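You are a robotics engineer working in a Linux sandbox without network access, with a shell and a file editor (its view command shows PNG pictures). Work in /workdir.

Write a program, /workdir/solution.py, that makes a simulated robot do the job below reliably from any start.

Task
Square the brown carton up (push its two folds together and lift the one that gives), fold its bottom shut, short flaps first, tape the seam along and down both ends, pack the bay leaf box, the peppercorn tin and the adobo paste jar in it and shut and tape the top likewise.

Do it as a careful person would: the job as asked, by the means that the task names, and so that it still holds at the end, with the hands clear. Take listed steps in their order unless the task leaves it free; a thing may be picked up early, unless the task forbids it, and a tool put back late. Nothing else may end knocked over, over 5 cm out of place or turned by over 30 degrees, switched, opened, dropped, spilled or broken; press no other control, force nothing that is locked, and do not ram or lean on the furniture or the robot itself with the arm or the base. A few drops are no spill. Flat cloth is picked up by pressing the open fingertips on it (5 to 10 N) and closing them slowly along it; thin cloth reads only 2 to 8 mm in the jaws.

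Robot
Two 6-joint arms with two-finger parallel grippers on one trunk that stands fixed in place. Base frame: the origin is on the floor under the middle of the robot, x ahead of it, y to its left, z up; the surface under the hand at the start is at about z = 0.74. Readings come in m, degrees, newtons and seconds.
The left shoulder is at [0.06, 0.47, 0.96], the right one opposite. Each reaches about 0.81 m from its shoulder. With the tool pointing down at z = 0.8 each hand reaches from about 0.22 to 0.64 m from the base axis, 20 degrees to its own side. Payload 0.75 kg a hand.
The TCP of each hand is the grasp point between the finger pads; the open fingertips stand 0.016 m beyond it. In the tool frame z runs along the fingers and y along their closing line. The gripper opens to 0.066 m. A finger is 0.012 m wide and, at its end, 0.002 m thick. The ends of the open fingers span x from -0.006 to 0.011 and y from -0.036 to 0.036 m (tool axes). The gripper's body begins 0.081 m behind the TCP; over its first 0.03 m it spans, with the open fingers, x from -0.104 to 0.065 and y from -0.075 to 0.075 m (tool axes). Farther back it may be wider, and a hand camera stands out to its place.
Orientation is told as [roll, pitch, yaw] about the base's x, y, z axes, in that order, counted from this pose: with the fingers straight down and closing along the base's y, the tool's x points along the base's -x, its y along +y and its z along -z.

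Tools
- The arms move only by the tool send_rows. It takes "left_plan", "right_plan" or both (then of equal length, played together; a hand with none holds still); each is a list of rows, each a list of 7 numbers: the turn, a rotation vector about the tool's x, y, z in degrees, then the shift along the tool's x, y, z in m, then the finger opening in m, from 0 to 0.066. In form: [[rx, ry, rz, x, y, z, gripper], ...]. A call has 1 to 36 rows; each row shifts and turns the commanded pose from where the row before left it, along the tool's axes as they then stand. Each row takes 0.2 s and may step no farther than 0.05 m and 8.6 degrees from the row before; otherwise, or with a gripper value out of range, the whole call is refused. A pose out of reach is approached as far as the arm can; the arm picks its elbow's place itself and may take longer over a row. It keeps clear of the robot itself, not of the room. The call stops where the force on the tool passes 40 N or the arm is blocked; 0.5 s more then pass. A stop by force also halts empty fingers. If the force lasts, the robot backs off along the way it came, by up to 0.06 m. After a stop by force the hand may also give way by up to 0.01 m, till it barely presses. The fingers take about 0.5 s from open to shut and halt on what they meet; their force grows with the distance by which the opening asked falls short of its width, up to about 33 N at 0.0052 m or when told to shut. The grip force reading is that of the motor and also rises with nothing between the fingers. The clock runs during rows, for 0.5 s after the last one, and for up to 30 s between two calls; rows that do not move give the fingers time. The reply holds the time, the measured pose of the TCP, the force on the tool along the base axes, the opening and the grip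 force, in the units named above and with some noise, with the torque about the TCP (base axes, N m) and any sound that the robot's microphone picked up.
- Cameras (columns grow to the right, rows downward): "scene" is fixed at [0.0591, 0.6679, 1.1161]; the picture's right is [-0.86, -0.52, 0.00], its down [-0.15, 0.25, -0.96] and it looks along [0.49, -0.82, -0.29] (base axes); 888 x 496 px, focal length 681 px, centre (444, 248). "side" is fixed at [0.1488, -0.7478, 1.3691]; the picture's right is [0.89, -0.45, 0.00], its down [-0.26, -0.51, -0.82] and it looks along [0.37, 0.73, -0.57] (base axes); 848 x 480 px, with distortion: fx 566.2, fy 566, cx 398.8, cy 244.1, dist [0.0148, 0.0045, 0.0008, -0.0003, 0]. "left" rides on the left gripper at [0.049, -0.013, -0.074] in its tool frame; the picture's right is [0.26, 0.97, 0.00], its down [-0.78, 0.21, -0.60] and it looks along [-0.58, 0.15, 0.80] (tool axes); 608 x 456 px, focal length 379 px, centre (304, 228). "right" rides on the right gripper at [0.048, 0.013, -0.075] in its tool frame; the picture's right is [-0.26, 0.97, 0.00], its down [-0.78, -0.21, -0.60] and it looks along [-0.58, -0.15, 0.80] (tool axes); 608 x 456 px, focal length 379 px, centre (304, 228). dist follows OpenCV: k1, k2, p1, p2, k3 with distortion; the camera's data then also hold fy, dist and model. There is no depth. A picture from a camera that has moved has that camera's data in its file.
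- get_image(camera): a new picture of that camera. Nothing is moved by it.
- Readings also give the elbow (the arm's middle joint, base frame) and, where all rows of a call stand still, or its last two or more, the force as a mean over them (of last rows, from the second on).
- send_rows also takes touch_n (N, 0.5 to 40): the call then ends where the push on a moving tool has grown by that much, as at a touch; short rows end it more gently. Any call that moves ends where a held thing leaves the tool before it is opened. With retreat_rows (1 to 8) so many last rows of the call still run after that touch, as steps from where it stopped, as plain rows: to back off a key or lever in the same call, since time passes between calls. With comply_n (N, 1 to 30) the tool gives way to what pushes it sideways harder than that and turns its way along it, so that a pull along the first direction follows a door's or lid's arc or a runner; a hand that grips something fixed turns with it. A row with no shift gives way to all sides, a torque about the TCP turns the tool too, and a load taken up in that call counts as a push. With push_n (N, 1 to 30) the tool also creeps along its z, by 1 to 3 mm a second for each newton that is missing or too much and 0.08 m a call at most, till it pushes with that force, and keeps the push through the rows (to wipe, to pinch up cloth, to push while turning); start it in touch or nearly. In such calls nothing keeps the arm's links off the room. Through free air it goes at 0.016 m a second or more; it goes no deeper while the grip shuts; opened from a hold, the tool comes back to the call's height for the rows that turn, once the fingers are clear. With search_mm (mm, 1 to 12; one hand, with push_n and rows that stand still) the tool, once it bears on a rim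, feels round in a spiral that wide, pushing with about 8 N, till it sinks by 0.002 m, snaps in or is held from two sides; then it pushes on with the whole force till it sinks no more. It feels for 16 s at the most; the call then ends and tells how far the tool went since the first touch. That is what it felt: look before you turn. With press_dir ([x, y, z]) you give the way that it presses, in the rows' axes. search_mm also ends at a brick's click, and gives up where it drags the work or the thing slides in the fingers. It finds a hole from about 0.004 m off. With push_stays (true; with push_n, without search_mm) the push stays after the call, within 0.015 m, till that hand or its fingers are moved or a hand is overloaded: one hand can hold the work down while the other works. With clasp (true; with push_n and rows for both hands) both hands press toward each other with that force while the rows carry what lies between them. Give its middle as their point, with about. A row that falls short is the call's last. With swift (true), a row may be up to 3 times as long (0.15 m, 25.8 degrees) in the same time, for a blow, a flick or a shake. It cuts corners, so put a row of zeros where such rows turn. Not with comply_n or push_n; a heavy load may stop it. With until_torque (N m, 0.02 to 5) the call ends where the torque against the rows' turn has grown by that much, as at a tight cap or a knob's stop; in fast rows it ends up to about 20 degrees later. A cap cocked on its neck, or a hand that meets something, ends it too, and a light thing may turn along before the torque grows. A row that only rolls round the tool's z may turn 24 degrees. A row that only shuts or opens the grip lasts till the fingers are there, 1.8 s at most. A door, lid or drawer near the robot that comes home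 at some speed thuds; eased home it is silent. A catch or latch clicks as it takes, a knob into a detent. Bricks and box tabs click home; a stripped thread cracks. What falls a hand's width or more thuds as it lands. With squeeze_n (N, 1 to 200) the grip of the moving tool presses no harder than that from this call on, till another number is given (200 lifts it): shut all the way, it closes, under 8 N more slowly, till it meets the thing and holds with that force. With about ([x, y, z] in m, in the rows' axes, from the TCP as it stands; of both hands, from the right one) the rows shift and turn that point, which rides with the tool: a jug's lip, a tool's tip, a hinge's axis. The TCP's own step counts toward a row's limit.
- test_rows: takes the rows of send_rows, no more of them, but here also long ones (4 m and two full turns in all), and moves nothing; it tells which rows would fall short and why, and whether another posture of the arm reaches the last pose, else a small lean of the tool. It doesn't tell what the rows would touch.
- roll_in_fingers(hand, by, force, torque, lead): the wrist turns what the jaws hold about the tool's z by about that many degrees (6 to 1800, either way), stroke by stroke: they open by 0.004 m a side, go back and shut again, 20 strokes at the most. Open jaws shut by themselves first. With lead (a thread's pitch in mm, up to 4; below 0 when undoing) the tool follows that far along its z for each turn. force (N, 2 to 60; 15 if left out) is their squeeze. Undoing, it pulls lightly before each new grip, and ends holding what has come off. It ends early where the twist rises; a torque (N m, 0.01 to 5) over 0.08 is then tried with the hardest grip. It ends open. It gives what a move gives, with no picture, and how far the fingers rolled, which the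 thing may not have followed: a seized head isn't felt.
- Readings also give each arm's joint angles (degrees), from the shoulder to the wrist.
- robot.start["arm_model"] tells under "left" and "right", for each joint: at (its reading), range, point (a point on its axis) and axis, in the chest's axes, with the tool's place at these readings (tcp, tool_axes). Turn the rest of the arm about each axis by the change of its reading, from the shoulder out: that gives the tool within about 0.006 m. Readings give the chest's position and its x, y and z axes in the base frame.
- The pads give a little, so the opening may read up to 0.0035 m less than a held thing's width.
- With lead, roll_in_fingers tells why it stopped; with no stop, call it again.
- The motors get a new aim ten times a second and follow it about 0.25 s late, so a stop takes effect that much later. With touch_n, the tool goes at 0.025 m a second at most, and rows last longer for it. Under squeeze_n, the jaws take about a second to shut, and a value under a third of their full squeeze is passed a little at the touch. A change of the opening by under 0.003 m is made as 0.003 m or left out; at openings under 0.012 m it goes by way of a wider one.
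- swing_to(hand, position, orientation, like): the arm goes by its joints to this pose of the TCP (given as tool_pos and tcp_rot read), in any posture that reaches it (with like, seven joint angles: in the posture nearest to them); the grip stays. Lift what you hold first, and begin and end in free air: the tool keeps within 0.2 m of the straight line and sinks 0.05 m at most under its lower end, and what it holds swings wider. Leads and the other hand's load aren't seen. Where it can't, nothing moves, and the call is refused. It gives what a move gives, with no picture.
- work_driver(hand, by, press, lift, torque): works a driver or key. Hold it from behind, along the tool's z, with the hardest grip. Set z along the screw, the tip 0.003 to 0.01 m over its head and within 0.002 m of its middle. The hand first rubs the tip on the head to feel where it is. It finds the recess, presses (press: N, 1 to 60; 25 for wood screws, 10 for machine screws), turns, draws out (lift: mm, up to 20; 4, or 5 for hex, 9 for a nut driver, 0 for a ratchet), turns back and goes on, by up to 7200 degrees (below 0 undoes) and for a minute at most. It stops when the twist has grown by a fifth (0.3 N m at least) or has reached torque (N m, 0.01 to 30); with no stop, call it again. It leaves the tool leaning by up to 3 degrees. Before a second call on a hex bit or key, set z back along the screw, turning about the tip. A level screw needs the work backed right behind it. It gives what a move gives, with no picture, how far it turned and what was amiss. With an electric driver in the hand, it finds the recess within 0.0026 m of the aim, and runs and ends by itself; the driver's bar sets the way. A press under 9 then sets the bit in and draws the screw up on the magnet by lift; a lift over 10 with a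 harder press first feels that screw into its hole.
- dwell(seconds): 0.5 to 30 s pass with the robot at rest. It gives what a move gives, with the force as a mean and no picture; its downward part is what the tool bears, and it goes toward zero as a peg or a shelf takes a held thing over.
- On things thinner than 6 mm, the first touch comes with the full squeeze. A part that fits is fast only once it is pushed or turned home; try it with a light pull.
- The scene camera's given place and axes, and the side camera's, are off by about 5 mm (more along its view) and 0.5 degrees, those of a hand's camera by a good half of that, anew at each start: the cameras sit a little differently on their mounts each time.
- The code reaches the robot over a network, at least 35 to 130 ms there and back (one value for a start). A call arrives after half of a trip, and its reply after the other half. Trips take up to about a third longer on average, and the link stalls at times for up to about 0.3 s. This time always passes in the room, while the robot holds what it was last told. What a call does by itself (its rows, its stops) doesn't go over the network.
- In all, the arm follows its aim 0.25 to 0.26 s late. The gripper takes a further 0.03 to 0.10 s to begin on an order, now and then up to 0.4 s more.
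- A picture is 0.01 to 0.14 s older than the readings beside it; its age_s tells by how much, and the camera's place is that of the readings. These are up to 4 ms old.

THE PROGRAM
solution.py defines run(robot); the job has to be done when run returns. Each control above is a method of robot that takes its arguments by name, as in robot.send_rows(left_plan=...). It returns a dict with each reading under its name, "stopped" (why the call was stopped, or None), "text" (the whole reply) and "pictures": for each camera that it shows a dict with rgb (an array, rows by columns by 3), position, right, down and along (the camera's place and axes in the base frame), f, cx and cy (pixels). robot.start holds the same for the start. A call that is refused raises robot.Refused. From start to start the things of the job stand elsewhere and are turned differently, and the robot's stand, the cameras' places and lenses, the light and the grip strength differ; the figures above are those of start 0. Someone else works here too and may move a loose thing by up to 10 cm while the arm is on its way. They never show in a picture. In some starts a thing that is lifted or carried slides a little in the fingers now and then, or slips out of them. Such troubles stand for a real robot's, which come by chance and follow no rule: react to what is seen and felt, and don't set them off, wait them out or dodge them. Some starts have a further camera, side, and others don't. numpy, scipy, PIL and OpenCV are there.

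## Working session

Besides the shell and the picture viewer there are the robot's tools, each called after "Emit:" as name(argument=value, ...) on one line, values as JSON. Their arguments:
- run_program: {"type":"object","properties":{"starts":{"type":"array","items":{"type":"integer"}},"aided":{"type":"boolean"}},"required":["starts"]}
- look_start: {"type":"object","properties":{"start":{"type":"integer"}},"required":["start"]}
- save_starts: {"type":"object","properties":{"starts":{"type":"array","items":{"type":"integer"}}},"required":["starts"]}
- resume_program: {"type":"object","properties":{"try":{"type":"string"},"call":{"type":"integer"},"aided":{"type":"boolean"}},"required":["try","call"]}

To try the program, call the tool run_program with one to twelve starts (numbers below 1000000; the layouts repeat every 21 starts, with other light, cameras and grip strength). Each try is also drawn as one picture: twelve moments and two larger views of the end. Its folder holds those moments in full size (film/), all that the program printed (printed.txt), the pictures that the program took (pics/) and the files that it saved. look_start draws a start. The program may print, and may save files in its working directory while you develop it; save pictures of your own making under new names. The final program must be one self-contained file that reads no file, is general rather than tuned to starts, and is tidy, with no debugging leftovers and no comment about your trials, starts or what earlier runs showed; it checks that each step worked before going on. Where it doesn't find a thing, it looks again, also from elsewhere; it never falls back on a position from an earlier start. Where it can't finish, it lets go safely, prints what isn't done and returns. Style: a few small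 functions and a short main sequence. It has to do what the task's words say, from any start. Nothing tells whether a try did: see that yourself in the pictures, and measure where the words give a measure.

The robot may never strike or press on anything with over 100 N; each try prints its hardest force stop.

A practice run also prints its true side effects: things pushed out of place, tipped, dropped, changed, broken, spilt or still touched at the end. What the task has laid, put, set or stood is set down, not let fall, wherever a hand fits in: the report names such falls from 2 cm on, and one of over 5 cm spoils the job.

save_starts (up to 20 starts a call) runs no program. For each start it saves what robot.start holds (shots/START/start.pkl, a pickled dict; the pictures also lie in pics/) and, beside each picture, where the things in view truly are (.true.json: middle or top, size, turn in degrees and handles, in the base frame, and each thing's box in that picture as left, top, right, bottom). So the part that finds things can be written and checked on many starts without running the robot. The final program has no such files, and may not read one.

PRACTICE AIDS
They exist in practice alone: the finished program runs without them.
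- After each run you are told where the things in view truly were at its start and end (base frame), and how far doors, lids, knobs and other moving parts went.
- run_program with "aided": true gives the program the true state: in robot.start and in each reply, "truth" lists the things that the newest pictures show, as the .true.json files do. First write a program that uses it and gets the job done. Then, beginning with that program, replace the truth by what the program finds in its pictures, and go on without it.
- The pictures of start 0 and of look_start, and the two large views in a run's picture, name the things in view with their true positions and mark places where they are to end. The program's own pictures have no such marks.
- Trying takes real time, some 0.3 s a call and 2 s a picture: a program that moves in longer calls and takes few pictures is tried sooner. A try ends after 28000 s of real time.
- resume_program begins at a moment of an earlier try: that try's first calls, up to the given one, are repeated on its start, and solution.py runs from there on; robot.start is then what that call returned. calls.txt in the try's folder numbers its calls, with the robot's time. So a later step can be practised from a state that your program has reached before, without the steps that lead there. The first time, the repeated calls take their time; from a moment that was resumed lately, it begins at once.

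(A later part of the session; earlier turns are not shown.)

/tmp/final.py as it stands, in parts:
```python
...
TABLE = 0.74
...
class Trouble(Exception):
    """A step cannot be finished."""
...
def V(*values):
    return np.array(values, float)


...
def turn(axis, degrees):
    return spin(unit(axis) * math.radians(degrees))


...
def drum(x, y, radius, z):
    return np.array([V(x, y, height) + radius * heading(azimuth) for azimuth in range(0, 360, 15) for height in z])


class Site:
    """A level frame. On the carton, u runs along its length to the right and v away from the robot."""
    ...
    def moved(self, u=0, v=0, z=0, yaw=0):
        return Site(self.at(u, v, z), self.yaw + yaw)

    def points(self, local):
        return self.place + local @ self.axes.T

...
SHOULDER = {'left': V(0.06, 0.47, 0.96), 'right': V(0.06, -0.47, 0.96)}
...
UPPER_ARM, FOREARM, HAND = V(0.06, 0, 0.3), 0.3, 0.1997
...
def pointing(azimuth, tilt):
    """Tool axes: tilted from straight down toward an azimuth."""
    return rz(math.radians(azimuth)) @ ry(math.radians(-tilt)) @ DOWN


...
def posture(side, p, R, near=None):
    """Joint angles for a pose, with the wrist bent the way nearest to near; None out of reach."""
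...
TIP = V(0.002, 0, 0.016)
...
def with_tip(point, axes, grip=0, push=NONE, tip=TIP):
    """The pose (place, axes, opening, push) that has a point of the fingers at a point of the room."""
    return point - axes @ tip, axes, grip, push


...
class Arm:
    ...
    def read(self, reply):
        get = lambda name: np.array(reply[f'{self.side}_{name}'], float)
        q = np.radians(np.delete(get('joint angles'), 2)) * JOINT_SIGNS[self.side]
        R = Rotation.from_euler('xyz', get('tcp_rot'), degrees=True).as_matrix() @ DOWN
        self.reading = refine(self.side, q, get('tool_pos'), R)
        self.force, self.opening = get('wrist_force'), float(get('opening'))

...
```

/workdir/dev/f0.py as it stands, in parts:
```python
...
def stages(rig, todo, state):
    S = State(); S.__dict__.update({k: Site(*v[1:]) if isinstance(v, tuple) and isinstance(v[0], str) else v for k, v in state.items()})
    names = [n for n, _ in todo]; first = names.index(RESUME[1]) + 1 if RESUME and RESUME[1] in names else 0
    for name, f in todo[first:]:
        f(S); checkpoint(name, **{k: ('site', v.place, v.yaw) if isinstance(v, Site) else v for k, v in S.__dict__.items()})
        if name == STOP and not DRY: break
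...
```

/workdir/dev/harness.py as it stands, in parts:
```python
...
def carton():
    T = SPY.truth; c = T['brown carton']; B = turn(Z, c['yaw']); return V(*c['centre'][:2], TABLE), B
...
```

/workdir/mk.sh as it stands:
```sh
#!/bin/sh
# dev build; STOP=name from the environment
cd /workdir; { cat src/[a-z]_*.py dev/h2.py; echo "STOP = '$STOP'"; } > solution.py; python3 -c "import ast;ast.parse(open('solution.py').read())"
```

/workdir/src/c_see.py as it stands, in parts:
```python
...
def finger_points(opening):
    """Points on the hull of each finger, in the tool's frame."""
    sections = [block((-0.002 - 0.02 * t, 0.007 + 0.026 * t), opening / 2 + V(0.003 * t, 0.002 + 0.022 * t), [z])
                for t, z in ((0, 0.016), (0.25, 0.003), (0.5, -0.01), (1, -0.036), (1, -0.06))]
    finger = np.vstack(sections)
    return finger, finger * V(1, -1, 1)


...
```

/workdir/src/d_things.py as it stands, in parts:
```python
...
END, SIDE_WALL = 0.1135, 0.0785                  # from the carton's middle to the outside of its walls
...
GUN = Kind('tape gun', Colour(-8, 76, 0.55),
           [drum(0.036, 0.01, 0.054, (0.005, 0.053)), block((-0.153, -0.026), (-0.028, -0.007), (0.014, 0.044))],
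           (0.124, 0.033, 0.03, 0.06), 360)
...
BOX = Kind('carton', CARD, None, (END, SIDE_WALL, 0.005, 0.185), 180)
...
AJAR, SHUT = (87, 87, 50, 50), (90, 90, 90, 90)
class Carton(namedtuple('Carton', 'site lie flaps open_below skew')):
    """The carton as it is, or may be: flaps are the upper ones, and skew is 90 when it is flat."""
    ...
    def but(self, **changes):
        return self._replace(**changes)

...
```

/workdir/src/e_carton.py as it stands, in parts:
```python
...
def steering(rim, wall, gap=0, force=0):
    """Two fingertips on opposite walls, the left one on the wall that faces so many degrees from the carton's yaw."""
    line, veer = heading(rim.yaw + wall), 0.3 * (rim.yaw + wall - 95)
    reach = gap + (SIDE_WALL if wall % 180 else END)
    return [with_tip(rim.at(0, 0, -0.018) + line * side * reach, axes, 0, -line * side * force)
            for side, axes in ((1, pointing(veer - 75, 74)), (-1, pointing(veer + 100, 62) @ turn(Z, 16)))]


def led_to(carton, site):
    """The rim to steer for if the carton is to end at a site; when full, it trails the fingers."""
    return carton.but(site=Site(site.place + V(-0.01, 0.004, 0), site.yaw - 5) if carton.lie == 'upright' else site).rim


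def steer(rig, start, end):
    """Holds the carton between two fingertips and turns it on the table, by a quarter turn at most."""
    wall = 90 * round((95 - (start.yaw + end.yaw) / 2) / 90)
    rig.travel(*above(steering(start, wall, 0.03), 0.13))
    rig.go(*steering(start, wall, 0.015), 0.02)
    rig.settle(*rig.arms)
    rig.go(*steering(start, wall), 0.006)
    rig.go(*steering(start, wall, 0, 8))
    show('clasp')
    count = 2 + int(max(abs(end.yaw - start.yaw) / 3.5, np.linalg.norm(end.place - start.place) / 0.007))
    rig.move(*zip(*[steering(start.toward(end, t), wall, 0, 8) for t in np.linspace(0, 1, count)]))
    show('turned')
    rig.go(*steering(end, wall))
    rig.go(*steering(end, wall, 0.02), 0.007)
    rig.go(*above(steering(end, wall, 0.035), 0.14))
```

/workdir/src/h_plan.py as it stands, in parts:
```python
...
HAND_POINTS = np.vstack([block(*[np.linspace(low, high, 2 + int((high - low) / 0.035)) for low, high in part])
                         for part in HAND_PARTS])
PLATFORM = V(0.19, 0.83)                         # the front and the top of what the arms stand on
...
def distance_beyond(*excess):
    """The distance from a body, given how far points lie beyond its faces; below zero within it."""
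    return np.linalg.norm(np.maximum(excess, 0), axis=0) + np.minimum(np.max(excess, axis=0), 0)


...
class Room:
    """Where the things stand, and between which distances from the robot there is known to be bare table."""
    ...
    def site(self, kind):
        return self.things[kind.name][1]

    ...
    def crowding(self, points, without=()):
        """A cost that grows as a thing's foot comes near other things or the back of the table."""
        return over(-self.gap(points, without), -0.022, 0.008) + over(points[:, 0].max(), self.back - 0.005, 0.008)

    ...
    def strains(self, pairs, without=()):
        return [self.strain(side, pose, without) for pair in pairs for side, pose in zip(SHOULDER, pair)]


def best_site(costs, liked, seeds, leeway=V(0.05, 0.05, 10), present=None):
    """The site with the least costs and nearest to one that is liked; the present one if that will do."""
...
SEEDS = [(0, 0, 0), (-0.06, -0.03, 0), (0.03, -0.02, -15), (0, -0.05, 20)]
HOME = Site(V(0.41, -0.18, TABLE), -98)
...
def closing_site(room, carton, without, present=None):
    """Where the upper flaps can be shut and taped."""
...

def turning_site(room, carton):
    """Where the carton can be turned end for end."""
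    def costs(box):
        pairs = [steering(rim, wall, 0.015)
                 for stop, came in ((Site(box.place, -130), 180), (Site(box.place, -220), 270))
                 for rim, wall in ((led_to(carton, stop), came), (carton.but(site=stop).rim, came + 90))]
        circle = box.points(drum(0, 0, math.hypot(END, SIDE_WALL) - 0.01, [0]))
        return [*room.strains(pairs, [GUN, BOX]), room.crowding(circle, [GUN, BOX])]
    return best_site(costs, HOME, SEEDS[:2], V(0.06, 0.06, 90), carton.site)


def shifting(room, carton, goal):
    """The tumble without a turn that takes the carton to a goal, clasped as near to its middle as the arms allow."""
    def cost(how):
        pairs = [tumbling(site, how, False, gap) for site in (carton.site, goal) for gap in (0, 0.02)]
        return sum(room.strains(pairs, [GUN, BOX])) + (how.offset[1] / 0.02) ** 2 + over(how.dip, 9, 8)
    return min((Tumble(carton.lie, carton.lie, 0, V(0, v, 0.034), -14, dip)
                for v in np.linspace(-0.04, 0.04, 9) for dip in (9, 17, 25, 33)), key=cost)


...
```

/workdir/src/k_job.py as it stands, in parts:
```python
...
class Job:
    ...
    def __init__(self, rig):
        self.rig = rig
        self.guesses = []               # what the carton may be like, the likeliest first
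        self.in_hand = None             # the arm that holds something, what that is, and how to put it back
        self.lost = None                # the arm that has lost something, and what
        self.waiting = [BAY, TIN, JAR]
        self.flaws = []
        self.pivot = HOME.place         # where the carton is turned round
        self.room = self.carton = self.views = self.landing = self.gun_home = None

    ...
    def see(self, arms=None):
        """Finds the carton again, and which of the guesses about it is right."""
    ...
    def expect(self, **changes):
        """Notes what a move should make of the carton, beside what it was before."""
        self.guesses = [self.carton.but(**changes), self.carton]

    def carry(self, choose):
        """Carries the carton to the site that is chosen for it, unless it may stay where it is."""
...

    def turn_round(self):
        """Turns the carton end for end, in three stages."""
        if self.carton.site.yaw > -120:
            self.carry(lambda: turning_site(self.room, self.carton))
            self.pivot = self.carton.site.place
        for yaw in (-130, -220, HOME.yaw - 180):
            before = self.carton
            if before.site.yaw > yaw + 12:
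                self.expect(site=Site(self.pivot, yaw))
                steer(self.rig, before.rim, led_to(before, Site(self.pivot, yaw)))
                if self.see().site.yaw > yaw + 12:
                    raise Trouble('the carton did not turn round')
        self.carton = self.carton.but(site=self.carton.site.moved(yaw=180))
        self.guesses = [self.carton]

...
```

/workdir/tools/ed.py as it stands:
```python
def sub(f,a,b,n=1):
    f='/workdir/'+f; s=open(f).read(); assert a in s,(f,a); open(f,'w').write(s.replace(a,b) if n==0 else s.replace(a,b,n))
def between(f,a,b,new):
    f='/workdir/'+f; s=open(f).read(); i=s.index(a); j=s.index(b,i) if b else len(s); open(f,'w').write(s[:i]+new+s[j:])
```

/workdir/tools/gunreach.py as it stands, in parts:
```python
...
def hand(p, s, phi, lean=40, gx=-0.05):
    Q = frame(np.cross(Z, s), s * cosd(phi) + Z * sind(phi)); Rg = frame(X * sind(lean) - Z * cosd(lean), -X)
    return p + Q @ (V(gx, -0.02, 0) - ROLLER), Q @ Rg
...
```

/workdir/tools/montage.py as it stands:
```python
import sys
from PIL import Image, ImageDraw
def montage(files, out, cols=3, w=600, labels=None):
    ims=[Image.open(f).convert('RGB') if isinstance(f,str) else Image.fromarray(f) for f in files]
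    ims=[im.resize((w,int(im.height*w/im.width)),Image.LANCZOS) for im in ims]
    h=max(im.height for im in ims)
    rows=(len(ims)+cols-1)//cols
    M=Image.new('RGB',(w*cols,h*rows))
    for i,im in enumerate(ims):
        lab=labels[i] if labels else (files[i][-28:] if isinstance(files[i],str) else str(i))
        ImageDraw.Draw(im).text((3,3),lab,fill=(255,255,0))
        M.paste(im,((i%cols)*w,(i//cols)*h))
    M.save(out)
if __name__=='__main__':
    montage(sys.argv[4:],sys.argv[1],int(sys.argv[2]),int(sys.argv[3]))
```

```bash
cd /workdir && grep -n -E 'saw tray|MOVED|CHECKPOINT' runs/085_start471/log.txt | cut -c1-170 | head -40; sed -n '363,384p' runs/085_start471/log.txt | cut -c1-200
```

```text
6:      saw tray [0.526 0.044] -71.7 err [2 0] 0.3  share 0.92 views 2 h 0.014 px 28116
12:CHECKPOINT survey 46 t=102
36:CHECKPOINT plan 74 t=143
54:CHECKPOINT square 127 t=235
62:CHECKPOINT upend 143 t=267
140:CHECKPOINT b_tape1 269 t=495
151:CHECKPOINT b_spin 309 t=574
184:CHECKPOINT b_tape2 362 t=665
192:CHECKPOINT back 379 t=694
200:CHECKPOINT stand 393 t=723
224:CHECKPOINT pack1 451 t=820
249:CHECKPOINT pack2 508 t=911
274:CHECKPOINT pack3 562 t=1007
363:CHECKPOINT t_tape1 712 t=1274
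381:    MOVED pink tray [0.527, 0.047, 0.747] [0.56, 0.05, 0.747] 108.0 118.0 0 calls 740 766
383:CHECKPOINT t_spin 769 t=1381
447:CHECKPOINT t_tape2 887 t=1583
457:CHECKPOINT gun 891 t=1588
CHECKPOINT t_tape1 712 t=1274
    site [ 0.406 -0.199] -96 cost 10.8 {0: 1.0, 6: 6.3, 8: 3.0} present 82.9
[719] clasp 229 t=1286 l:e2/0/1 F-7/19/6 o0 r:e3/-1/-1 F1/-11/2 o54 w 89.6 b 90/90/90/90 t 90/90/90/90 351/-191/792 80/90
[720] clasp 229 t=1288 l:e0/0/-3 F16/-3/-13 o0 r:e2/-1/-2 F5/-9/-12 o54 w 89.6 b 90/90/90/90 t 90/90/90/90 350/-192/797 80/90
[721] clasp 228 t=1290 l:e-2/0/-6 F16/-3/-11 o0 r:e-0/-1/-4 F6/-10/-11 o54 w 89.6 b 90/90/90/90 t 90/90/90/90 347/-191/812 80/90
[722] clasp 228 t=1294 l:e-6/-2/-4 F12/-2/-12 o0 r:e-0/-3/-1 F6/-10/-7 o54 w 89.5 b 90/90/90/90 t 90/90/90/90 328/-193/805 84/84
[723] down t=1295 l:e-1/-1/1 F-7/18/6 o0 r:e2/-3/2 F-8/-8/10 o54 w 89.5 b 90/90/90/90 t 90/90/90/90 327/-191/792 84/90
[726] free t=1299 l:e-3/-0/2 F9/-8/-5 o0 r:e-6/0/-5 F-0/0/-7 o54 w 89.5 b 90/90/90/90 t 90/90/90/90 328/-191/792 84/90
      saw carton [ 0.405 -0.202] -95.2 err [ 1 -3] 1.2   w 89.5 | upr/-96/0.0/90/90/90/90 0.77 58.2k | upr/-99/0.0/90/90/90/90 0.77 58.2k
    site [ 0.406 -0.199] -96 cost 10.8 {0: 1.0, 6: 6.3, 8: 3.0} present 11.0
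[736] clasp t=1316 l:e6/2/2 F-2/12/3 o0 r:e-1/-2/-4 F2/-9/2 o0 w 89.5 b 90/90/90/90 t 90/90/90/90 329/-191/793 83/90
[737] turned t=1319 l:e4/3/2 F-6/16/6 o0 r:e-0/0/-4 F1/-7/-10 o0 w 89.5 b 90/90/90/90 t 90/90/90/90 344/-151/792 49/90
      saw carton [ 0.406 -0.205] -130.4 err [ 3 -4] 1.1   w 89.5 | upr/-130/0.0/90/90/90/90 0.57 58.3k | upr/-95/0.0/90/90/90/90 0.57 58.3k
[750] clasp t=1341 l:e-2/0/1 F-12/17/5 o0 r:e2/-4/1 F20/-6/-7 o0 w 89.5 b 90/90/90/90 t 90/90/90/90 347/-154/792 48/90
[751] turned t=1347 l:e2/2/1 F-6/17/6 o0 r:e-2/0/-2 F2/-8/-9 o0 w 89.5 b 90/90/90/90 t 90/90/90/90 452/-144/792 -42/90
      saw carton [ 0.405 -0.205] -222.4 err [ 4 -4] 0.3   w 89.5 | upr/-220/0.0/90/90/90/90 0.75 59.8k | upr/-130/0.0/90/90/90/90 0.38 35.4k
[762] clasp t=1368 l:e-3/-2/-1 F-9/13/4 o0 r:e3/-3/-0 F14/-6/-6 o0 w 89.5 b 90/90/90/90 t 90/90/90/90 454/-147/792 -42/90
[763] turned t=1372 l:e5/3/-0 F-6/15/5 o0 r:e-2/0/-1 F6/-10/-8 o0 w 89.5 b 90/90/90/90 t 90/90/90/90 476/-212/792 -103/90
    MOVED pink tray [0.527, 0.047, 0.747] [0.56, 0.05, 0.747] 108.0 118.0 0 calls 740 766
      saw carton [ 0.403 -0.198] -282.2 err [ 2 -3] 0.7   w 89.5 | upr/-278/0.0/90/90/90/90 0.69 59.3k | upr/-222/0.0/90/90/90/90 0.68 59.3k
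CHECKPOINT t_spin 769 t=1381
    site [ 0.406 -0.21 ] -98 cost 0.3 {} present 2.0
```

```bash
cd /workdir && grep -E 'MOVED (pink|leaf)' runs/07[4-9]_*/log.txt runs/08[0-5]_*/log.txt | cut -c6-170
```

```text
074_start416/log.txt:    MOVED leaflet [0.663, -0.252, 0.873] [0.672, -0.25, 0.873] -90.0 -88.0 0 calls 677 678
074_start421/log.txt:    MOVED pink tray [0.523, 0.117, 0.747] [0.525, 0.124, 0.747] -167.0 -167.0 0 calls 110 113
078_start436/log.txt:    MOVED leaflet [0.624, -0.263, 0.873] [0.635, -0.26, 0.873] -80.0 -78.0 0 calls 103 131
078_start437/log.txt:    MOVED leaflet [0.652, -0.249, 0.873] [0.666, -0.249, 0.873] -88.0 -86.0 0 calls 89 90
078_start437/log.txt:    MOVED leaflet [0.673, -0.248, 0.873] [0.682, -0.245, 0.873] -85.0 -82.0 0 calls 457 542
079_start450/log.txt:    MOVED pink tray [0.527, 0.049, 0.747] [0.549, 0.058, 0.747] 107.0 113.0 0 calls 730 755
082_start456/log.txt:    MOVED pink tray [0.515, 0.089, 0.747] [0.476, 0.077, 0.747] 177.0 163.0 0 calls 379 380
082_start457/log.txt:    MOVED leaflet [0.622, -0.264, 0.873] [0.629, -0.265, 0.873] -80.0 -82.0 0 calls 529 542
082_start458/log.txt:    MOVED leaflet [0.652, -0.249, 0.873] [0.659, -0.251, 0.873] -88.0 -89.0 0 calls 288 296
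082_start458/log.txt:    MOVED leaflet [0.664, -0.253, 0.873] [0.676, -0.25, 0.873] -90.0 -88.0 0 calls 722 723
084_start463/log.txt:    MOVED pink tray [0.523, 0.117, 0.747] [0.525, 0.124, 0.747] -167.0 -167.0 0 calls 114 117
085_start471/log.txt:    MOVED pink tray [0.527, 0.047, 0.747] [0.56, 0.05, 0.747] 108.0 118.0 0 calls 740 766
085_start474/log.txt:    MOVED pink tray [0.489, 0.122, 0.747] [0.487, 0.133, 0.747] -62.0 -65.0 0 calls 536 544
```

```bash
cd /workdir && ls -d runs/07[0-9]_* runs/08[0-5]_* | sed 's/_start.*//' | uniq -c | tr '\n' ' '; echo; grep -H TROUBLE runs/07[0-9]_*/log.txt runs/08[0-5]_*/log.txt | sed -E 's/runs\/([0-9]+)_start([0-9]+)\/log.txt:TROUBLE /\1 \2 /; s/stopped in row [0-9]+ \((right|left) hand\): //; s/\[ *[-0-9. ]+\]//; s/at [0-9]+ N.*@/@/; s/; the.*@/ @/' | sed "s/'//g; s/<lambda>, //g" | awk '{k=$0; sub(/^[0-9]+ [0-9]+ /,"",k); if(!((k,$1,$2) in seen)){seen[k,$1,$2]=1; n[k]++; w[k]=w[k]" "$2}} END{for(k in n) print n[k], k, "|", w[k]}' | sort -rn | cut -c1-230
```

```text
     12 runs/070       2 runs/071      12 runs/072      12 runs/073      12 runs/074       1 runs/075       1 runs/076      10 runs/077       8 runs/078      12 runs/079       1 runs/080       1 runs/081      12 runs/082       4 runs/083       3 runs/084      12 runs/085 
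8 the tape gun was heard to fall |  433 434 435 436 437 438 439 440
7 the tape gun was not found @ [withdraw, find_fallen, search, search] |  424 425 428 429 430 431 432
7 the bay leaf box has moved @ [pack, pack_one, pick, hover_over] |  351 390 412 413 419 441 445
6 the bay leaf box is not in the fingers @ [pack, pack_one, pick, check_held] |  341 352 381 390 397 444
5 the left hand cannot reach  @ [withdraw, move, steps, solve] |  424 429 430 431 432
4 the left hand fell short |  400 401 406 409
4 the left hand cannot reach  @ [goods_test, one, one, move, row, solve] |  400 401 406 409
4 the force on the tool passed its limit @ [withdraw, move] |  343 353 420 474
4 the adobo paste jar has moved @ [pack, pack_one, pick, hover_over] |  383 412 441 446
3 the tape gun was not found |  402 406 410
3 the tape gun was not found @ [tape_end, fetch_gun, look_for, search] |  411 414 418
3 the tape gun was not found @ [gun_test, return_gun, look_for, search] |  402 406 410
3 the right hand cannot reach  @ [withdraw, move, steps, solve] |  425 428 433
3 the peppercorn tin has moved @ [pack, pack_one, pick, hover_over] |  381 386 422
3 the left hand cannot reach  |  400 406 409
3 the left hand cannot reach  @ [goods_test, look_for, search, view_from, send, travel, move, row, solve] |  400 406 409
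3 the held thing left the tool @ [tape_end, fetch_gun, take_gun, move] |  390 420 459
3 the held thing left the tool @ [pack, pack_one, pick, one, move] |  360 385 417
2 the tape gun was not found @ [withdraw, find_lying, search, search] |  433 435
2 the tape gun was not found @ [withdraw, find_fallen, search] |  411 418
2 the tape gun has moved @ [back, fetch_gun, take_gun, hover_over] |  426 427
2 the tape does not stick @ [tape_end, tape_half] |  412 471
2 the right hand cannot reach  @ [withdraw, lay_gun, lay_gun_down, travel, swing, solve] |  414 420
2 the right hand cannot reach  @ [turn_round, steer, travel, swing, solve] |  383 386
2 the right arm cannot swing: it found no way there; nothing moved @ [withdraw, anchor] |  341 352
2 the right arm cannot swing: it found no way there; nothing moved @ [place_flat, swivel, travel, anchor] |  343 348
2 the peppercorn tin has moved @ [pack, pack_one, close_on, hover_over] |  463 476
2 the held thing left the tool @ [tape_end, tape_half, go, move] |  411 418
2 the held thing left the tool @ [pack, pack_one, put_down, send, travel, move] |  445 450
2 the held thing left the tool @ [make_room, fetch_gun, take_gun, move] |  386 458
2 the held thing left the tool @ [back, fetch_gun, take_gun, move] |  434 439
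2 the force on the tool passed its limit @ [pack, pack_one, pick, one, move] |  360 385
2 the carton did not turn round @ [turn_round] |  378 417
2 the bay leaf box has moved @ [pack, pack_one, close_on, hover_over] |  465 474
1 the tape gun was not found @ [withdraw, look_for] |  397
1 the tape gun was not found @ [tape_end, fetch_gun, look_for] |  397
1 the tape gun was not found @ [back, fetch_gun, look_for, search, search] |  426
1 the tape does not hold the flaps @ [tape_end] |  397
1 the right hand fell short @ [withdraw, put_down, release, one, move] |  458
1 the right hand fell short @ [withdraw, find_fallen, turn_gun_over, go, move] |  423
1 the right hand cannot reach  |  407
1 the right hand cannot reach  @ [withdraw, find_lying, search, search, view_from, send, travel, swing, solve] |  435
1 the right hand cannot reach  @ [withdraw, find_fallen, search, search, view_from, send, travel, swing, solve] |  423
1 the right hand cannot reach  @ [turn_round, carry, tumble, travel, swing, solve] |  417
1 the right hand cannot reach  @ [tape_end, fetch_gun, take_gun, move, steps, solve] |  414
1 the right hand cannot reach  @ [pack, pack_one, put_in, move, steps, solve] |  474
1 the right arm cannot swing: it found no way there; nothing moved |  403
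1 the right arm cannot swing: it found no way there; nothing moved @ [withdraw, look_for, view_from, send, travel, anchor] |  353
1 the peppercorn tin is not in the fingers @ [pack, pack_one, pick, check_held] |  352
1 the peppercorn tin has slid in the fingers @ [pack, pack_one, lift_up] |  458
1 the left hand cannot reach  @ [withdraw, find_lying, topple, one, move, steps, solve] |  444
1 the left hand cannot reach  @ [tape_end, shut, carry, tumble, go, move, steps, solve] |  474
1 the left hand cannot reach  @ [square_up, square, travel, swing, solve] |  460
1 the held thing left the tool; the commanded pose is now the measured one |  411
1 the held thing left the tool @ [withdraw, move] |  444
1 the held thing left the tool @ [withdraw, find_lying, turn_gun_over, go, move] |  434
1 the held thing left the tool @ [tape_end, fetch_gun, take_gun, go, move] |  397
1 the held thing left the tool @ [pack, pack_one, put_in, travel, move] |  390
1 the held thing left the tool @ [pack, pack_one, put_down, one, move] |  381
1 the held thing left the tool @ [pack, pack_one, lift_up, one, move] |  455
1 the held thing left the tool @ [make_room, lay_gun, lay_gun_down, go, move] |  458
1 the held thing left the tool @ [goods_test, pick, one, one, move] |  402
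1 the held thing left the tool @ [drop, fetch_gun, take_gun, move] |  434
1 the held thing left the tool @ [back, lay_gun, lay_gun_down, go, move] |  434
1 the held thing left the tool @ [back, fetch_gun, bring_round, travel, move] |  424
1 the force on the tool passed its limit @ [withdraw, put_down, settle, move] |  474
1 the force on the tool passed its limit @ [tape_end, tape_half, travel, move] |  420
1 the force on the tool passed its limit @ [tape_end, tape_half, settle, move] |  414
1 the force on the tool passed its limit @ [square_up, square, spring_open, meet_right_fold, go, move] |  440
1 the force on the tool passed its limit @ [place_flat, swivel, travel, move] |  343
1 the force on the tool passed its limit @ [pack, pack_one, put_in, move] |  352
1 the force on the tool passed its limit @ [pack, pack_one, pick, send, travel, move] |  352
1 the force on the tool passed its limit @ [back, fetch_gun, take_gun, hover_over, one, move] |  426
1 the carton is not seen as it should be @ [square_up, see] |  460
1 the carton is not seen as it should be @ [see] |  460
1 the bay leaf box was not found @ [withdraw, look_for] |  385
1 the bay leaf box was not found @ [pack, pack_one, look_for] |  385
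1 the bay leaf box is not in the fingers @ [withdraw, put_down, check_held] |  390
1 the bay leaf box has slid in the fingers @ [pack, pack_one, pick] |  445
1 the adobo paste jar was not found @ [withdraw, find_lying, search] |  455
1 the adobo paste jar was not found @ [pack, pack_one, look_for, search] |  455
1 the adobo paste jar is not in the fingers @ [pack, pack_one, pick, check_held] |  353
```

```bash
cd /workdir && sed -n 60,200p src/d_things.py
```

```text
    height = TABLE + min(0.07, kind.bodies[0][:, 2].max())
    plans, grids = zip(*[view.from_above(view.marks(kind.colour), height, middle, size, 0.004) for view in views])
    plan = sum(plans) / np.maximum(1, sum(np.abs(plan) for plan in plans))
    score, rough = best_match(plan, grids[0], kind.bodies, range(-180, kind.period - 179, 10), 0.012)
    say('      found', kind.name, '%.2f' % score) if score < 0.45 else None
    return rough if score > 0.2 else None


def search(rig, arm, lies, near):
    """How a thing lies, and its site: seen twice from above its last site, or else from higher up and round about."""
    views, length = [], lies[0].hull[0]
    for du, dv, height in ((0, 0, 0), (0, 0, 0), (0, 0, 0.1),
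                           (0, 0.12, 0.1), (0, -0.12, 0.1), (-0.12, 0, 0.1), (0.12, 0, 0.1)):
        spot = np.clip(near.place + V(du, dv, 0.03), V(0.28, -0.8, 0), V(0.68, 0.45, 1))
        away = bearing(spot - SHOULDER[arm.side])
        eye = spot + Z * (0.29 + height + min(length, 0.08)) - 0.08 * heading(away + 55 * (-1) ** len(views))
        views = [*views[-1:], view_from(rig, arm, eye, spot, away)]
        fits = [(*fit_thing(views, lie, rough), lie) for lie in lies
                if len(views) > 1 and (rough := find(views, lie, spot, 0.16 + length))]
        pixels, share, site, lie = max(fits, key=lambda fit: fit[0] * fit[1], default=(0, 0, None, None))
        if share > 0.35 and (pixels > 1000 or lie is TIN or lie is JAR):      # a lid may glare in one picture
            return lie, site
    raise Trouble(f'the {lies[0].name} was not found')


def look_for(rig, arm, kind, near):
    return search(rig, arm, [kind], near)[1]


def hover_over(rig, arm, kind, site, pose):
    """Brings the hand to a pose over a thing, and sees from there that the thing is still where it was."""
    rig.one(arm, arm.line(pose))
    _, share, seen = fit_thing([rig.look(arm)], kind, site)
    if share > 0.15 and seen.near(site, 0.015, 10):
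        return seen
    if rig.doubted and site.near(rig.doubted, 0.006, 360):      # a second look found it there, so glare hides it
        return site
    rig.doubted = site
    raise Trouble(f'the {kind.name} has moved')


def lower_round(rig, arm, *poses):
    """Lowers the open fingers round a thing; they must not land on anything."""
    rig.one(arm, arm.line(*poses, step=0.008))
    say('      miss', (arm.miss() * 1000).round())
    if arm.miss()[2] < -0.009:
        raise Trouble('a finger has landed on something')
    rig.settle(arm)


# Angles of the left, right, near and far flap.
STANDING, SHORT_IN, NEAR_IN = (0, 0, 0, 0), (66, 66, 0, 0), (87, 87, 45, 0)
AJAR, SHUT = (87, 87, 50, 50), (90, 90, 90, 90)


class Carton(namedtuple('Carton', 'site lie flaps open_below skew')):
    """The carton as it is, or may be: flaps are the upper ones, and skew is 90 when it is flat."""

    @property
    def rim(self):
        return self.site.moved(z=MIDDLE[self.lie] + RIM)

    def but(self, **changes):
        return self._replace(**changes)

    def bodies(self):
        """The corners of the walls and of each flap that stands out from them."""
        bodies = [block((-END, END), (-SIDE_WALL, SIDE_WALL), (-RIM - 0.001, RIM + 0.001))]
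        for azimuth, angle in zip((0, 180, 90, -90), self.flaps):
            half, reach, sunk = (0.108, 0.0765, 0) if azimuth % 180 else (0.073, 0.1115, 0.003)
            for side, fold in [(1, angle)] + [(-1, 0)] * self.open_below:
                flap = block((-0.002, 0.0015), (-half, half), (0, FLAP)) @ ry(math.radians(fold)).T
                bodies.append(Site(NONE, azimuth).points(flap + V(-reach, 0, RIM - sunk)) * V(1, 1, side))
        if self.lie == 'lying':
            rise = V(sind(self.skew), 0, cosd(self.skew))
            shape, middle = np.array([X, -rise, Y]), Z * BOARD + rise * WIDE / 2
        else:
            shape, middle = np.array([X, heading(90 - self.skew), Z]), Z * MIDDLE[self.lie]
        return [self.site.points(body @ shape + middle) for body in bodies]


def carton_views(rig, arms, carton):
    """Pictures of the carton from above its left and its right end."""
    eyes = {rig.left: V(-0.09, 0.2, 0.36), rig.right: V(-0.05, -0.22, 0.36)}
    spot = carton.site.at(0, 0, MIDDLE[carton.lie] + 0.02)
    rig.travel(*[arm in arms and looking(arm.side, spot + eyes[arm], spot, bearing(-eyes[arm])) for arm in rig.arms])
    return [rig.look(arm) for arm in arms]


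def fit_carton(views, guess):
    """How well the pictures bear a guess out (pixels, and share of the outline), and the guess refined."""
    at = lambda x: guess.but(site=Site(V(x[0], x[1], TABLE), x[2]), skew=x[3])
    loose = guess.open_below * (15 if guess.lie == 'lying' else 0.7)
    x, share, pixels = fit_outline(views, CARD, lambda x: at(x).but(flaps=x[4:]).bodies(),
                                   (*guess.site.place[:2], guess.site.yaw, guess.skew, *guess.flaps),
                                   (0.05, 0.05, 20, loose, *[0.1 if guess.flaps == SHUT else 8] * 4))
    FITS.append(f'{guess.lie[:3]}/{guess.site.yaw:.0f}/{x[3]:.1f}/{"/".join("%.0f" % a for a in x[4:])} {share:.2f} {pixels / 1000:.1f}k')
    return pixels, share, at(x)


def slot_width(view, rim):
    """How wide the dark slot between the long flaps is."""
    points = rim.points(block(np.linspace(-0.02, 0.02, 9), np.arange(-0.04, 0.04, 0.001), [0.002]))
    light = np.median(sample(view.rgb.mean(2), view.pixels(points)).reshape(9, -1), axis=0)
    return 0.001 * (light < 0.5 * np.percentile(light, 80)).sum()


def bare_length(view, rim, line):
    """How much of a line on the carton, in steps of 4 mm, looks like the card on either side of it: no tape."""
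    shades = np.dstack([np.log(view.rgb.mean(2) + 2), view.tint()]).transpose(2, 0, 1)

    def strip(*offsets):
        pixels = view.pixels(rim.points(np.array(line) + Y * V(*offsets)[:, None, None]))
        return np.median([sample(shade, pixels) for shade in shades], axis=1)
    steps = [strip(*side * V(0.005, 0.01, 0.015)) - strip(*side * V(0.033, 0.037, 0.041)) for side in (-1, 1)]
    contrast = np.linalg.norm(steps, axis=1).mean(0)
    say('      contrast', (contrast * 100).astype(int))
    return 0.004 * (contrast < 0.07).sum()


def is_taped(rig, rim):
    """Whether tape is seen all along the right half of the seam, and down the end wall below it."""
    view = view_from(rig, rig.right, rim.at(0.33, 0, 0.17), rim.at(END, 0, -0.01), rim.yaw + 180)
    seam = bare_length(view, rim, [(u, 0, 0.003) for u in np.arange(0, 0.106, 0.004)])
    wall = bare_length(view, rim, [(END, 0, -z) for z in np.arange(0.008, 0.038, 0.004)])
    say('    tape gaps', seam, wall)
    return seam < 0.01 and wall < 0.006


def bare_depth(view, middle):
    """How far ahead the table is bare behind a point, short of anything coloured that stands there."""
    plan, grid = view.from_above(view.marks(Colour(-180, 180, 0.13)), TABLE, middle, 0.2, 0.004)
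    strip = plan[:, np.abs(grid[0, :, 1] - middle[1]) < 0.085]
    taken = ((strip >= 0).mean(1) > 0.15) & (grid[:, 0, 0] > middle[0])
    return grid[taken, 0, 0].min(initial=middle[0] + 0.2) - 0.045
```

```bash
cd /workdir && cp -r src /tmp/src_before_turn && cat > /tmp/e3.py <<'EOF'
exec(open('tools/ed.py').read())
between('src/h_plan.py', 'def turning_site(', 'def shifting(', '''def turning_site(room, carton, yaw):
    """Where a stage of turning the carton round can end at a yaw, and the next one begin."""
    wall = steered_wall(carton.site.yaw, yaw)

    def costs(box):
        pairs = [steering(led_to(carton, box), wall, 0.015), steering(carton.but(site=box).rim, wall + 90, 0.015)]
        circle = box.points(drum(0, 0, math.hypot(END, SIDE_WALL) - 0.005, [0]))
        return [*room.strains(pairs, [GUN, BOX]), room.crowding(circle, [GUN, BOX])]
    return best_site(costs, Site(HOME.place, yaw), SEEDS[:2], V(0.04, 0.04, 3))


''')
sub('src/e_carton.py', '''def led_to(carton, site):''', '''def steered_wall(first_yaw, last_yaw):
    """The wall that faces the left hand halfway through a turn."""
    return 90 * round((95 - (first_yaw + last_yaw) / 2) / 90)


def led_to(carton, site):''')
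sub('src/e_carton.py', "wall = 90 * round((95 - (start.yaw + end.yaw) / 2) / 90)", "wall = steered_wall(start.yaw, end.yaw)")
between('src/k_job.py', '    def turn_round(self):', '        self.carton = self.carton.but(site=self.carton.site.moved(yaw=180))', '''    def turn_round(self):
        """Turns the carton end for end, in three stages."""
        if self.carton.site.yaw > -120:
            self.carry(lambda: closing_site(self.room, self.carton, [GUN, BOX], self.carton.site))
        last = closing_site(self.room, self.carton, [GUN, BOX]).moved(yaw=-180)
        for yaw in (-130, -220, last.yaw):
            before = self.carton
            if before.site.yaw > yaw + 15:
                goal = last if yaw == last.yaw else turning_site(self.room, before, yaw)
                self.expect(site=goal)
                steer(self.rig, before.rim, led_to(before, goal))
                if self.see().site.yaw > yaw + 15:
                    raise Trouble('the carton did not turn round')
''')
sub('src/k_job.py', "        self.pivot = HOME.place         # where the carton is turned round\n", "")
EOF
python3 /tmp/e3.py; grep -n pivot\\b src/*; cat tools/dry2.py | cut -c1-220
```

```text
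# kinematic dry run of the whole job with vision stubbed: unreachable poses, tight spans, near misses of swings
import sys,os,pickle,types,traceback
exec(open('/workdir/tools/plans.py').read().split("if __name__=='__main__':\n  for")[0])
os.makedirs('/tmp/dry',exist_ok=True); os.chdir('/tmp/dry')
VERB=len(sys.argv)>2; NOTES=[]
say=(lambda *a: print(STEP,*a) if str(a[0]).startswith('    site') else None) if VERB and sys.argv[2]=='s' else lambda *a:None
_ntp=Job.next_to_pack
def ntp(s):
    kind,g,relay=_ntp(s); c=route(s.room,kind)[0]; f=lambda g:'%s az%.0f t%d a%.0f l%d v%d'%(g[0][0],g[1],g[2],g[3]*1000,g[4],g[5])
    if VERB and (relay or c>2): NOTES.append('\n     %s %.1f %s %s'%(kind.name[:3],c,f(g),relay and (str(relay[0].place[:2].round(2))+f(relay[1])) or ''))
    return kind,g,relay
Job.next_to_pack=ntp
show=told=peek=lambda *a:None
class Fake:
    Refused=Exception
    def __init__(s): s.start=pickle.load(open('/workdir/shots/0/start.pkl','rb')); s.t=0; s.n=0
    def rep(s):
        r=dict(s.start,stopped=None,text='',t=s.t,pictures={},heard='rip'); s.n+=1
        for a in rig.arms:
            p,R=forward(a.side,a.target); h=a.side
            r[h+'_tool_pos']=p; r[h+'_tcp_rot']=Rotation.from_matrix(R@DOWN).as_euler('xyz',degrees=True); r[h+'_joint angles']=np.insert(np.degrees(a.target*JOINT_SIGNS[h]),2,0); r[h+'_opening']=a.grip or (0.05 if STEP.
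        return r
    def send_rows(s,**kw): s.t+=0.5+0.2*len(kw.get('left_plan') or kw['right_plan']); return s.rep()
    def dwell(s,seconds): return s.rep()
Rig.look=lambda s,a: types.SimpleNamespace(arm=a,marks=lambda c:np.ones(3))
def calibrate(rig):
    park(rig, rig.left); view_from(rig, rig.right, (0.3, -.24, 1.17), V(.42,-.24,TABLE), 90)
    for arm in (rig.right, rig.left):
        for eye, roll in CALIBRATION_VIEWS[arm.side]: view_from(rig, arm, eye, FLAT0.at(.07,0), roll)
        park(rig, arm)
    return FLAT0,[]
def find(views,kind,middle,size):
    if kind is FLAT: return job.carton.site.moved(u=.075)
    return job.room.site(kind) if kind.name in job.room.things else ROOM.site(kind)
fit_thing=lambda views,kind,rough: (5000,1,rough)
bare_depth=lambda v,m: ROOM.back
fit_carton=lambda views,g:(1 if g is job.guesses[0] else 0,1,g)
bare_length=slot_width=lambda *a:0
def _ip(s,kind):
    view_from(s.rig, s.rig.right, s.carton.site.at(0, 0, 0.38), s.carton.site.place, 40); return False
Job.is_packed=_ip
_so=spring_open
def spring_open(rig,flat):
    rig.go(None, at_right_fold(flat, 0, -4 * Z, gap=0.023, lift=-0.009), 0.004); rig.go(None, at_right_fold(flat,0)); rig.go(*squeezing(flat,0)); rig.go(*squeezing(flat,16)); return 0,24
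oldmove=Rig.move
def move(rig,left=None,right=None,shortfall=0,**o):
    fr=sys._getframe(1); travel=fr.f_code.co_name=='travel'
    while fr.f_code.co_name in('travel','go','one','send','view_from','park','follow','settle','hover_over','lower_round'): fr=fr.f_back
    where=f'{STEP}:{fr.f_code.co_name}:{fr.f_lineno}'; clouds=[]
    for a,path in ((rig.left,left),(rig.right,right)):
        if not path: clouds.append([a.goal[0]+np.vstack([HAND_POINTS,*finger_points(a.grip)])@a.goal[1].T]); continue
        q=a.target; Q=[q]; W=[]; C=[]
        for k in path:
            q1=inverse(a.side,k[0],k[1],q)
            if q1 is None: print('   unreachable',where,a.side,k[0],'span',np.linalg.norm(k[0]-k[1][:,2]*HAND-SHOULDER[a.side]).round(3),'q',np.degrees(q).round()); break
            q=q1; Q.append(q); W.append(k[0]-k[1][:,2]*HAND); C.append(k[0]+np.vstack([HAND_POINTS,*finger_points(k[2])])@k[1].T)
        clouds.append(C)
        if not W: continue
        Q=np.degrees(Q); W=np.array(W); span=np.linalg.norm(W-SHOULDER[a.side],axis=1); n=[]
        if span.max()>.583: n.append('span %.3f'%span.max())
        if span.min()<.19: n.append('span %.3f'%span.min())
        g=distance_beyond(*(np.vstack(C)[:, ::2] - PLATFORM).T).min()
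        if g<0.012: n.append('platform %.0f'%(g*1000))
        if np.abs(np.diff(Q,axis=0)).max()>15: n.append('jump %.0f'%np.abs(np.diff(Q,axis=0)).max())
        if not travel and np.abs(Q[:,4]).min()<12: n.append('j5 %.0f'%np.abs(Q[:,4]).min())
        if job.carton is not None:
            r=Room(0,0); r.things={k:v for k,v in job.room.things.items() if k!='carton' and not (k=='tape gun' and 'gun' in fr.f_code.co_name) and not(STEP.startswith('pack') and fr.f_code.co_name in('pick','put_down','
            if travel and job.carton.skew<45:
                top={'lying':.157,'inverted':.177,'upright':.105}[job.carton.lie]+(0 if job.carton.lie=='lying' or job.carton.flaps==SHUT else .076)
                r.note(BOX._replace(hull=(END,.127 if job.carton.lie=='lying' else SIDE_WALL,0,top)),job.carton.site)
            for k,v in r.things.items():
                one=Room(0,0); one.things={k:v}; g=one.gap(np.vstack(C))
                if g<(.015 if travel else .006): n.append('%s %.0f'%(k,g*1000))
        if n: NOTES.append(f'{where} {a.side[0]} '+' '.join(n))
    if all(clouds):
        g=min(np.linalg.norm(clouds[0][min(i,len(clouds[0])-1)][::3,None]-clouds[1][min(i,len(clouds[1])-1)][::3],axis=2).min() for i in range(0,max(map(len,clouds)),2))
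        if g<(.012 if 'near_flap' in where else .03): NOTES.append(f'{where} hands %.0f'%(g*1000))
    return oldmove(rig,left,right,**o)
Rig.move=move
seen=set(); exec(open('/workdir/src/z_main.py').read()); NM='survey plan square upend b_tape1 b_spin b_tape2 back stand pack1 pack2 pack3 t_tape1 t_spin t_tape2 gun'.split()
for s in eval(sys.argv[1]):
    ROOM,FLAT0=true_room(s); robot=Fake(); rig=Rig(robot); job=Job(rig); NOTES.clear()
    todo=[(n,f) for n,(_,f) in zip(NM,steps_of(job))]
    try:
        for STEP,f in todo: f()
    except Exception as e: print('FAILED',STEP,[l.strip()[-45:] for l in traceback.format_exc().split('\n') if 'File' in l][-3:],e)
    new=[n for n in dict.fromkeys(NOTES) if n not in seen]; seen|=set(new)
    print('#',s,'t %.0f calls %d'%(robot.t,robot.n),'; '.join(new))
```

```bash
cd /workdir && python3 - <<'EOF'
exec(open('tools/ed.py').read())
sub('src/k_job.py', "if before.site.yaw > yaw + 15:", "if before.site.yaw > yaw + 12:")
sub('src/k_job.py', "if self.see().site.yaw > yaw + 15:", "if self.see().site.yaw > goal.yaw + 12:")
EOF
sed -n '/def turn_round/,/def next_to_pack/p' src/k_job.py; ./mk.sh; ./dry s > /tmp/dry_s.txt 2>&1; grep -E "^(b_spin|t_spin|t_tape2|b_tape2)|^#|FAILED|unreach" /tmp/dry_s.txt | awk '/^#/{print substr($0,1,14); if ($0 ~ /spin/) {n=split($0,a,"; "); for(i=1;i<=n;i++) if (a[i] ~ /spin/) print "    ", a[i]}; next} /cost (0|1)\.[0-9] .*present (0|1|2)\.[0-9]$/ {next} /cost (0|1)\.[0-9] \{[^}]*\} $/ {next} {print}' | cut -c1-150
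```

```text
    def turn_round(self):
        """Turns the carton end for end, in three stages."""
        if self.carton.site.yaw > -120:
            self.carry(lambda: closing_site(self.room, self.carton, [GUN, BOX], self.carton.site))
        last = closing_site(self.room, self.carton, [GUN, BOX]).moved(yaw=-180)
        for yaw in (-130, -220, last.yaw):
            before = self.carton
            if before.site.yaw > yaw + 12:
                goal = last if yaw == last.yaw else turning_site(self.room, before, yaw)
                self.expect(site=goal)
                steer(self.rig, before.rim, led_to(before, goal))
                if self.see().site.yaw > goal.yaw + 12:
                    raise Trouble('the carton did not turn round')
        self.carton = self.carton.but(site=self.carton.site.moved(yaw=180))
        self.guesses = [self.carton]

    def next_to_pack(self):
# 0 t 1088 cal
     # 0 t 1088 calls 508 b_spin:steer:208 l j5 11
# 2 t 1066 cal
# 4 t 1113 cal
# 6 t 1041 cal
# 8 t 1052 cal
# 10 t 1090 ca
# 12 t 1099 ca
# 14 t 1056 ca
t_spin     site [ 0.402 -0.181] -98 cost 0.0 {} present 3.3
t_spin     site [ 0.38 -0.18] -130 cost 9.5 {2: 6.3, 4: 2.6} 
t_spin     site [ 0.376 -0.18 ] -221 cost 15.3 {2: 13.0, 4: 1.4} 
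# 16 t 1092 ca
# 18 t 1112 ca
# 20 t 1033 ca
# 1 t 1101 cal
     # 1 t 1101 calls 492 b_spin:steer:208 l j5 11
# 3 t 1115 cal
# 5 t 1113 cal
# 7 t 1127 cal
t_spin     site [ 0.403 -0.214] -127 cost 3.6 {2: 0.6, 4: 0.9} 
t_spin     site [ 0.387 -0.214] -220 cost 14.1 {2: 13.0} 
# 9 t 1142 cal
# 11 t 1099 ca
# 13 t 1102 ca
t_spin     site [ 0.425 -0.184] -219 cost 4.3 {0: 0.8, 2: 1.2, 4: 2.0} 
# 15 t 1102 ca
     # 15 t 1102 calls 492 b_spin:steer:208 l j5 10
t_spin     site [ 0.421 -0.172] -222 cost 3.6 {2: 0.8, 4: 2.2} 
# 17 t 1045 ca
# 19 t 1100 ca
```

```bash
cd /workdir && cat > /tmp/st.py <<'EOF'
exec(open('/workdir/tools/lib.py').read())
say=lambda *a:None
room=Room(0.29,0.65)
for lie in ('inverted','upright'):
  for place in ((0.39,-0.18),(0.41,-0.18),(0.41,-0.21),(0.43,-0.2)):
    out=[]
    for d in (35,50,70,95,115,130,145):
        c=Carton(Site(V(*place,TABLE),d-270),lie,SHUT,False,0)
        row=[]
        for t in (74,62):
            p,R,g,_=steering(c.rim,270,0.015)[0]; veer=0.3*(d-95)
            p,R,g,_=with_tip(p+R@TIP,pointing(veer-75,t))
            q=posture('left',p,R); hand=p+np.vstack([HAND_POINTS,*finger_points(0)])@R.T
            row.append('--' if q is None else 'j5 %2.0f j2 %2.0f s%3.0f p%3.0f'%(np.degrees(q[4]),np.degrees(q[1]),1000*np.linalg.norm(p-R[:,2]*HAND-SHOULDER['left']),1000*distance_beyond(*(hand[:, ::2] - PLATFORM).T).min()))
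        if d in (35,95,130,145): out.append(f'{d}: '+' / '.join(row))
    print(lie[:3],place,' | '.join(out))
EOF
python3 /tmp/st.py
```

```text
inv (0.39, -0.18) 35: j5 48 j2 59 s571 p218 / j5 48 j2 59 s584 p225 | 95: j5 33 j2 37 s447 p117 / j5 19 j2 34 s465 p131 | 130: j5 29 j2 35 s431 p 65 / j5  9 j2 32 s451 p 81 | 145: j5 29 j2 36 s443 p 47 / j5 11 j2 34 s462 p 65
inv (0.41, -0.18) 35: j5 49 j2 64 s586 p237 / j5 53 j2 66 s598 p244 | 95: j5 33 j2 38 s459 p133 / j5 21 j2 36 s477 p146 | 130: j5 28 j2 36 s440 p 83 / j5  8 j2 33 s459 p 96 | 145: j5 27 j2 37 s451 p 62 / j5  9 j2 35 s470 p 78
inv (0.41, -0.21) 35: -- / -- | 95: j5 29 j2 42 s483 p133 / j5 18 j2 40 s501 p146 | 130: j5 24 j2 40 s467 p 83 / j5  4 j2 38 s486 p 96 | 145: j5 24 j2 41 s479 p 62 / j5  8 j2 39 s497 p 78
inv (0.43, -0.2) 35: -- / -- | 95: j5 30 j2 43 s487 p150 / j5 21 j2 41 s505 p163 | 130: j5 24 j2 40 s467 p 98 / j5  5 j2 38 s486 p112 | 145: j5 23 j2 41 s477 p 79 / j5  6 j2 39 s496 p 93
upr (0.39, -0.18) 35: j5 47 j2 68 s576 p207 / j5 45 j2 66 s583 p207 | 95: j5 39 j2 47 s452 p 89 / j5 23 j2 43 s464 p 95 | 130: j5 38 j2 45 s437 p 22 / j5 18 j2 41 s450 p 37 | 145: j5 37 j2 46 s449 p  5 / j5 18 j2 42 s461 p 22
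upr (0.41, -0.18) 35: j5 49 j2 73 s590 p227 / j5 49 j2 72 s598 p227 | 95: j5 39 j2 48 s465 p109 / j5 24 j2 44 s476 p114 | 130: j5 36 j2 46 s446 p 40 / j5 17 j2 42 s458 p 52 | 145: j5 35 j2 47 s456 p 20 / j5 17 j2 43 s469 p 36
upr (0.41, -0.21) 35: -- / -- | 95: j5 34 j2 51 s488 p109 / j5 20 j2 48 s500 p114 | 130: j5 32 j2 49 s473 p 40 / j5 13 j2 46 s485 p 52 | 145: j5 31 j2 51 s484 p 20 / j5 13 j2 48 s496 p 36
upr (0.43, -0.2) 35: -- / -- | 95: j5 35 j2 52 s492 p129 / j5 22 j2 49 s504 p133 | 130: j5 32 j2 49 s473 p 54 / j5 13 j2 46 s485 p 70 | 145: j5 31 j2 50 s482 p 35 / j5 12 j2 47 s495 p 51
```

```bash
cd /workdir && sed -i 's/for t in (74,62):/for t in (0,1):/; s/pointing(veer-75,t))/pointing((min(veer,0) if t else veer)-75,74))/' /tmp/st.py && python3 /tmp/st.py | cut -c1-30,110-
```

```text
inv (0.39, -0.18) 35: j5 48 j2 s447 p117 | 130: j5 29 j2 35 s431 p 65 / j5 31 j2 35 s436 p 82 | 145: j5 29 j2 36 s443 p 47 / j5 29 j2 36 s444 p 68
inv (0.41, -0.18) 35: j5 49 j2 s459 p133 | 130: j5 28 j2 36 s440 p 83 / j5 31 j2 37 s446 p 94 | 145: j5 27 j2 37 s451 p 62 / j5 29 j2 38 s453 p 84
inv (0.41, -0.21) 35: -- / -- 3 / j5 27 j2 40 s472 p 94 | 145: j5 24 j2 41 s479 p 62 / j5 25 j2 41 s480 p 84
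inv (0.43, -0.2) 35: -- / -- | / j5 28 j2 41 s474 p109 | 145: j5 23 j2 41 s477 p 79 / j5 26 j2 42 s481 p 97
upr (0.39, -0.18) 35: j5 47 j2 s452 p 89 | 130: j5 38 j2 45 s437 p 22 / j5 39 j2 45 s442 p 37 | 145: j5 37 j2 46 s449 p  5 / j5 37 j2 46 s450 p 21
upr (0.41, -0.18) 35: j5 49 j2 s465 p109 | 130: j5 36 j2 46 s446 p 40 / j5 38 j2 47 s452 p 57 | 145: j5 35 j2 47 s456 p 20 / j5 36 j2 47 s459 p 41
upr (0.41, -0.21) 35: -- / -- 0 / j5 33 j2 50 s477 p 57 | 145: j5 31 j2 51 s484 p 20 / j5 31 j2 51 s485 p 41
upr (0.43, -0.2) 35: -- / -- | / j5 34 j2 50 s479 p 77 | 145: j5 31 j2 50 s482 p 35 / j5 32 j2 51 s486 p 61
```

```bash
cd /workdir && python3 - <<'EOF'
exec(open('tools/ed.py').read())
sub('src/e_carton.py', "((1, pointing(veer - 75, 74)), (-1, pointing(veer + 100, 62) @ turn(Z, 16)))]", "((1, pointing(min(veer, 0) - 75, 74)), (-1, pointing(veer + 100, 62) @ turn(Z, 16)))]")
EOF
sed -n '203,212p' src/e_carton.py; ./mk.sh; sed -i 's/| cut -c1-600/| cut -c1-3000/' dry; ./dry s > /tmp/dry_s.txt 2>&1; grep -E "^(b_spin|t_spin|t_tape2|b_tape2)|^#|FAILED|unreach" /tmp/dry_s.txt | awk '/^#/{printf "%s", substr($0,1,5); if ($0 ~ /spin/) {n=split($0,a,"; "); for(i=1;i<=n;i++) if (a[i] ~ /spin/) printf "  %s", a[i]}; print ""; next} /cost (0|1)\.[0-9] .*present (0|1|2)\.[0-9]$/ {next} /cost (0|1)\.[0-9] \{[^}]*\} $/ {next} {print}' | cut -c1-150; grep -E "_spin" /tmp/dry_s.txt | sed -n 1,10p | cut -c1-100
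```

```text
def steer(rig, start, end):
    """Holds the carton between two fingertips and turns it on the table, by a quarter turn at most."""
    wall = steered_wall(start.yaw, end.yaw)
    rig.travel(*above(steering(start, wall, 0.03), 0.13))
    rig.go(*steering(start, wall, 0.015), 0.02)
    rig.settle(*rig.arms)
    rig.go(*steering(start, wall), 0.006)
    rig.go(*steering(start, wall, 0, 8))
    show('clasp')
# 0 t
# 2 t
# 4 t
# 6 t
# 8 t
# 10 
# 12 
# 14 
t_spin     site [ 0.402 -0.181] -98 cost 0.0 {} present 3.3
t_spin     site [ 0.376 -0.18 ] -131 cost 3.3 {2: 1.1, 4: 1.4} 
t_spin     site [ 0.369 -0.18 ] -220 cost 14.2 {2: 13.0} 
# 16 
# 18 
# 20 
# 1 t
# 3 t
# 5 t
# 7 t
t_spin     site [ 0.402 -0.21 ] -218 cost 6.8 {0: 0.6, 2: 3.1, 4: 2.1} 
# 9 t  # 9 t 1142 calls 522 b_spin:steer:208 l j5 11
# 11 
# 13 
# 15 
# 17 
# 19 
b_spin     site [ 0.41 -0.18] -98 cost 0.0 {} present 0.0
b_spin     site [ 0.41 -0.18] -98 cost 0.0 {} 
b_spin     site [ 0.41 -0.18] -130 cost 0.0 {} 
b_spin     site [ 0.41 -0.18] -220 cost 0.0 {} 
t_spin     site [ 0.41 -0.18] -98 cost 0.0 {} present 0.1
t_spin     site [ 0.41 -0.18] -98 cost 0.0 {} 
t_spin     site [ 0.41 -0.18] -130 cost 0.0 {} 
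t_spin     site [ 0.414 -0.18 ] -220 cost 0.0 {} 
b_spin     site [ 0.41 -0.18] -98 cost 0.0 {} present 0.0
b_spin     site [ 0.41 -0.18] -98 cost 0.0 {} 
```

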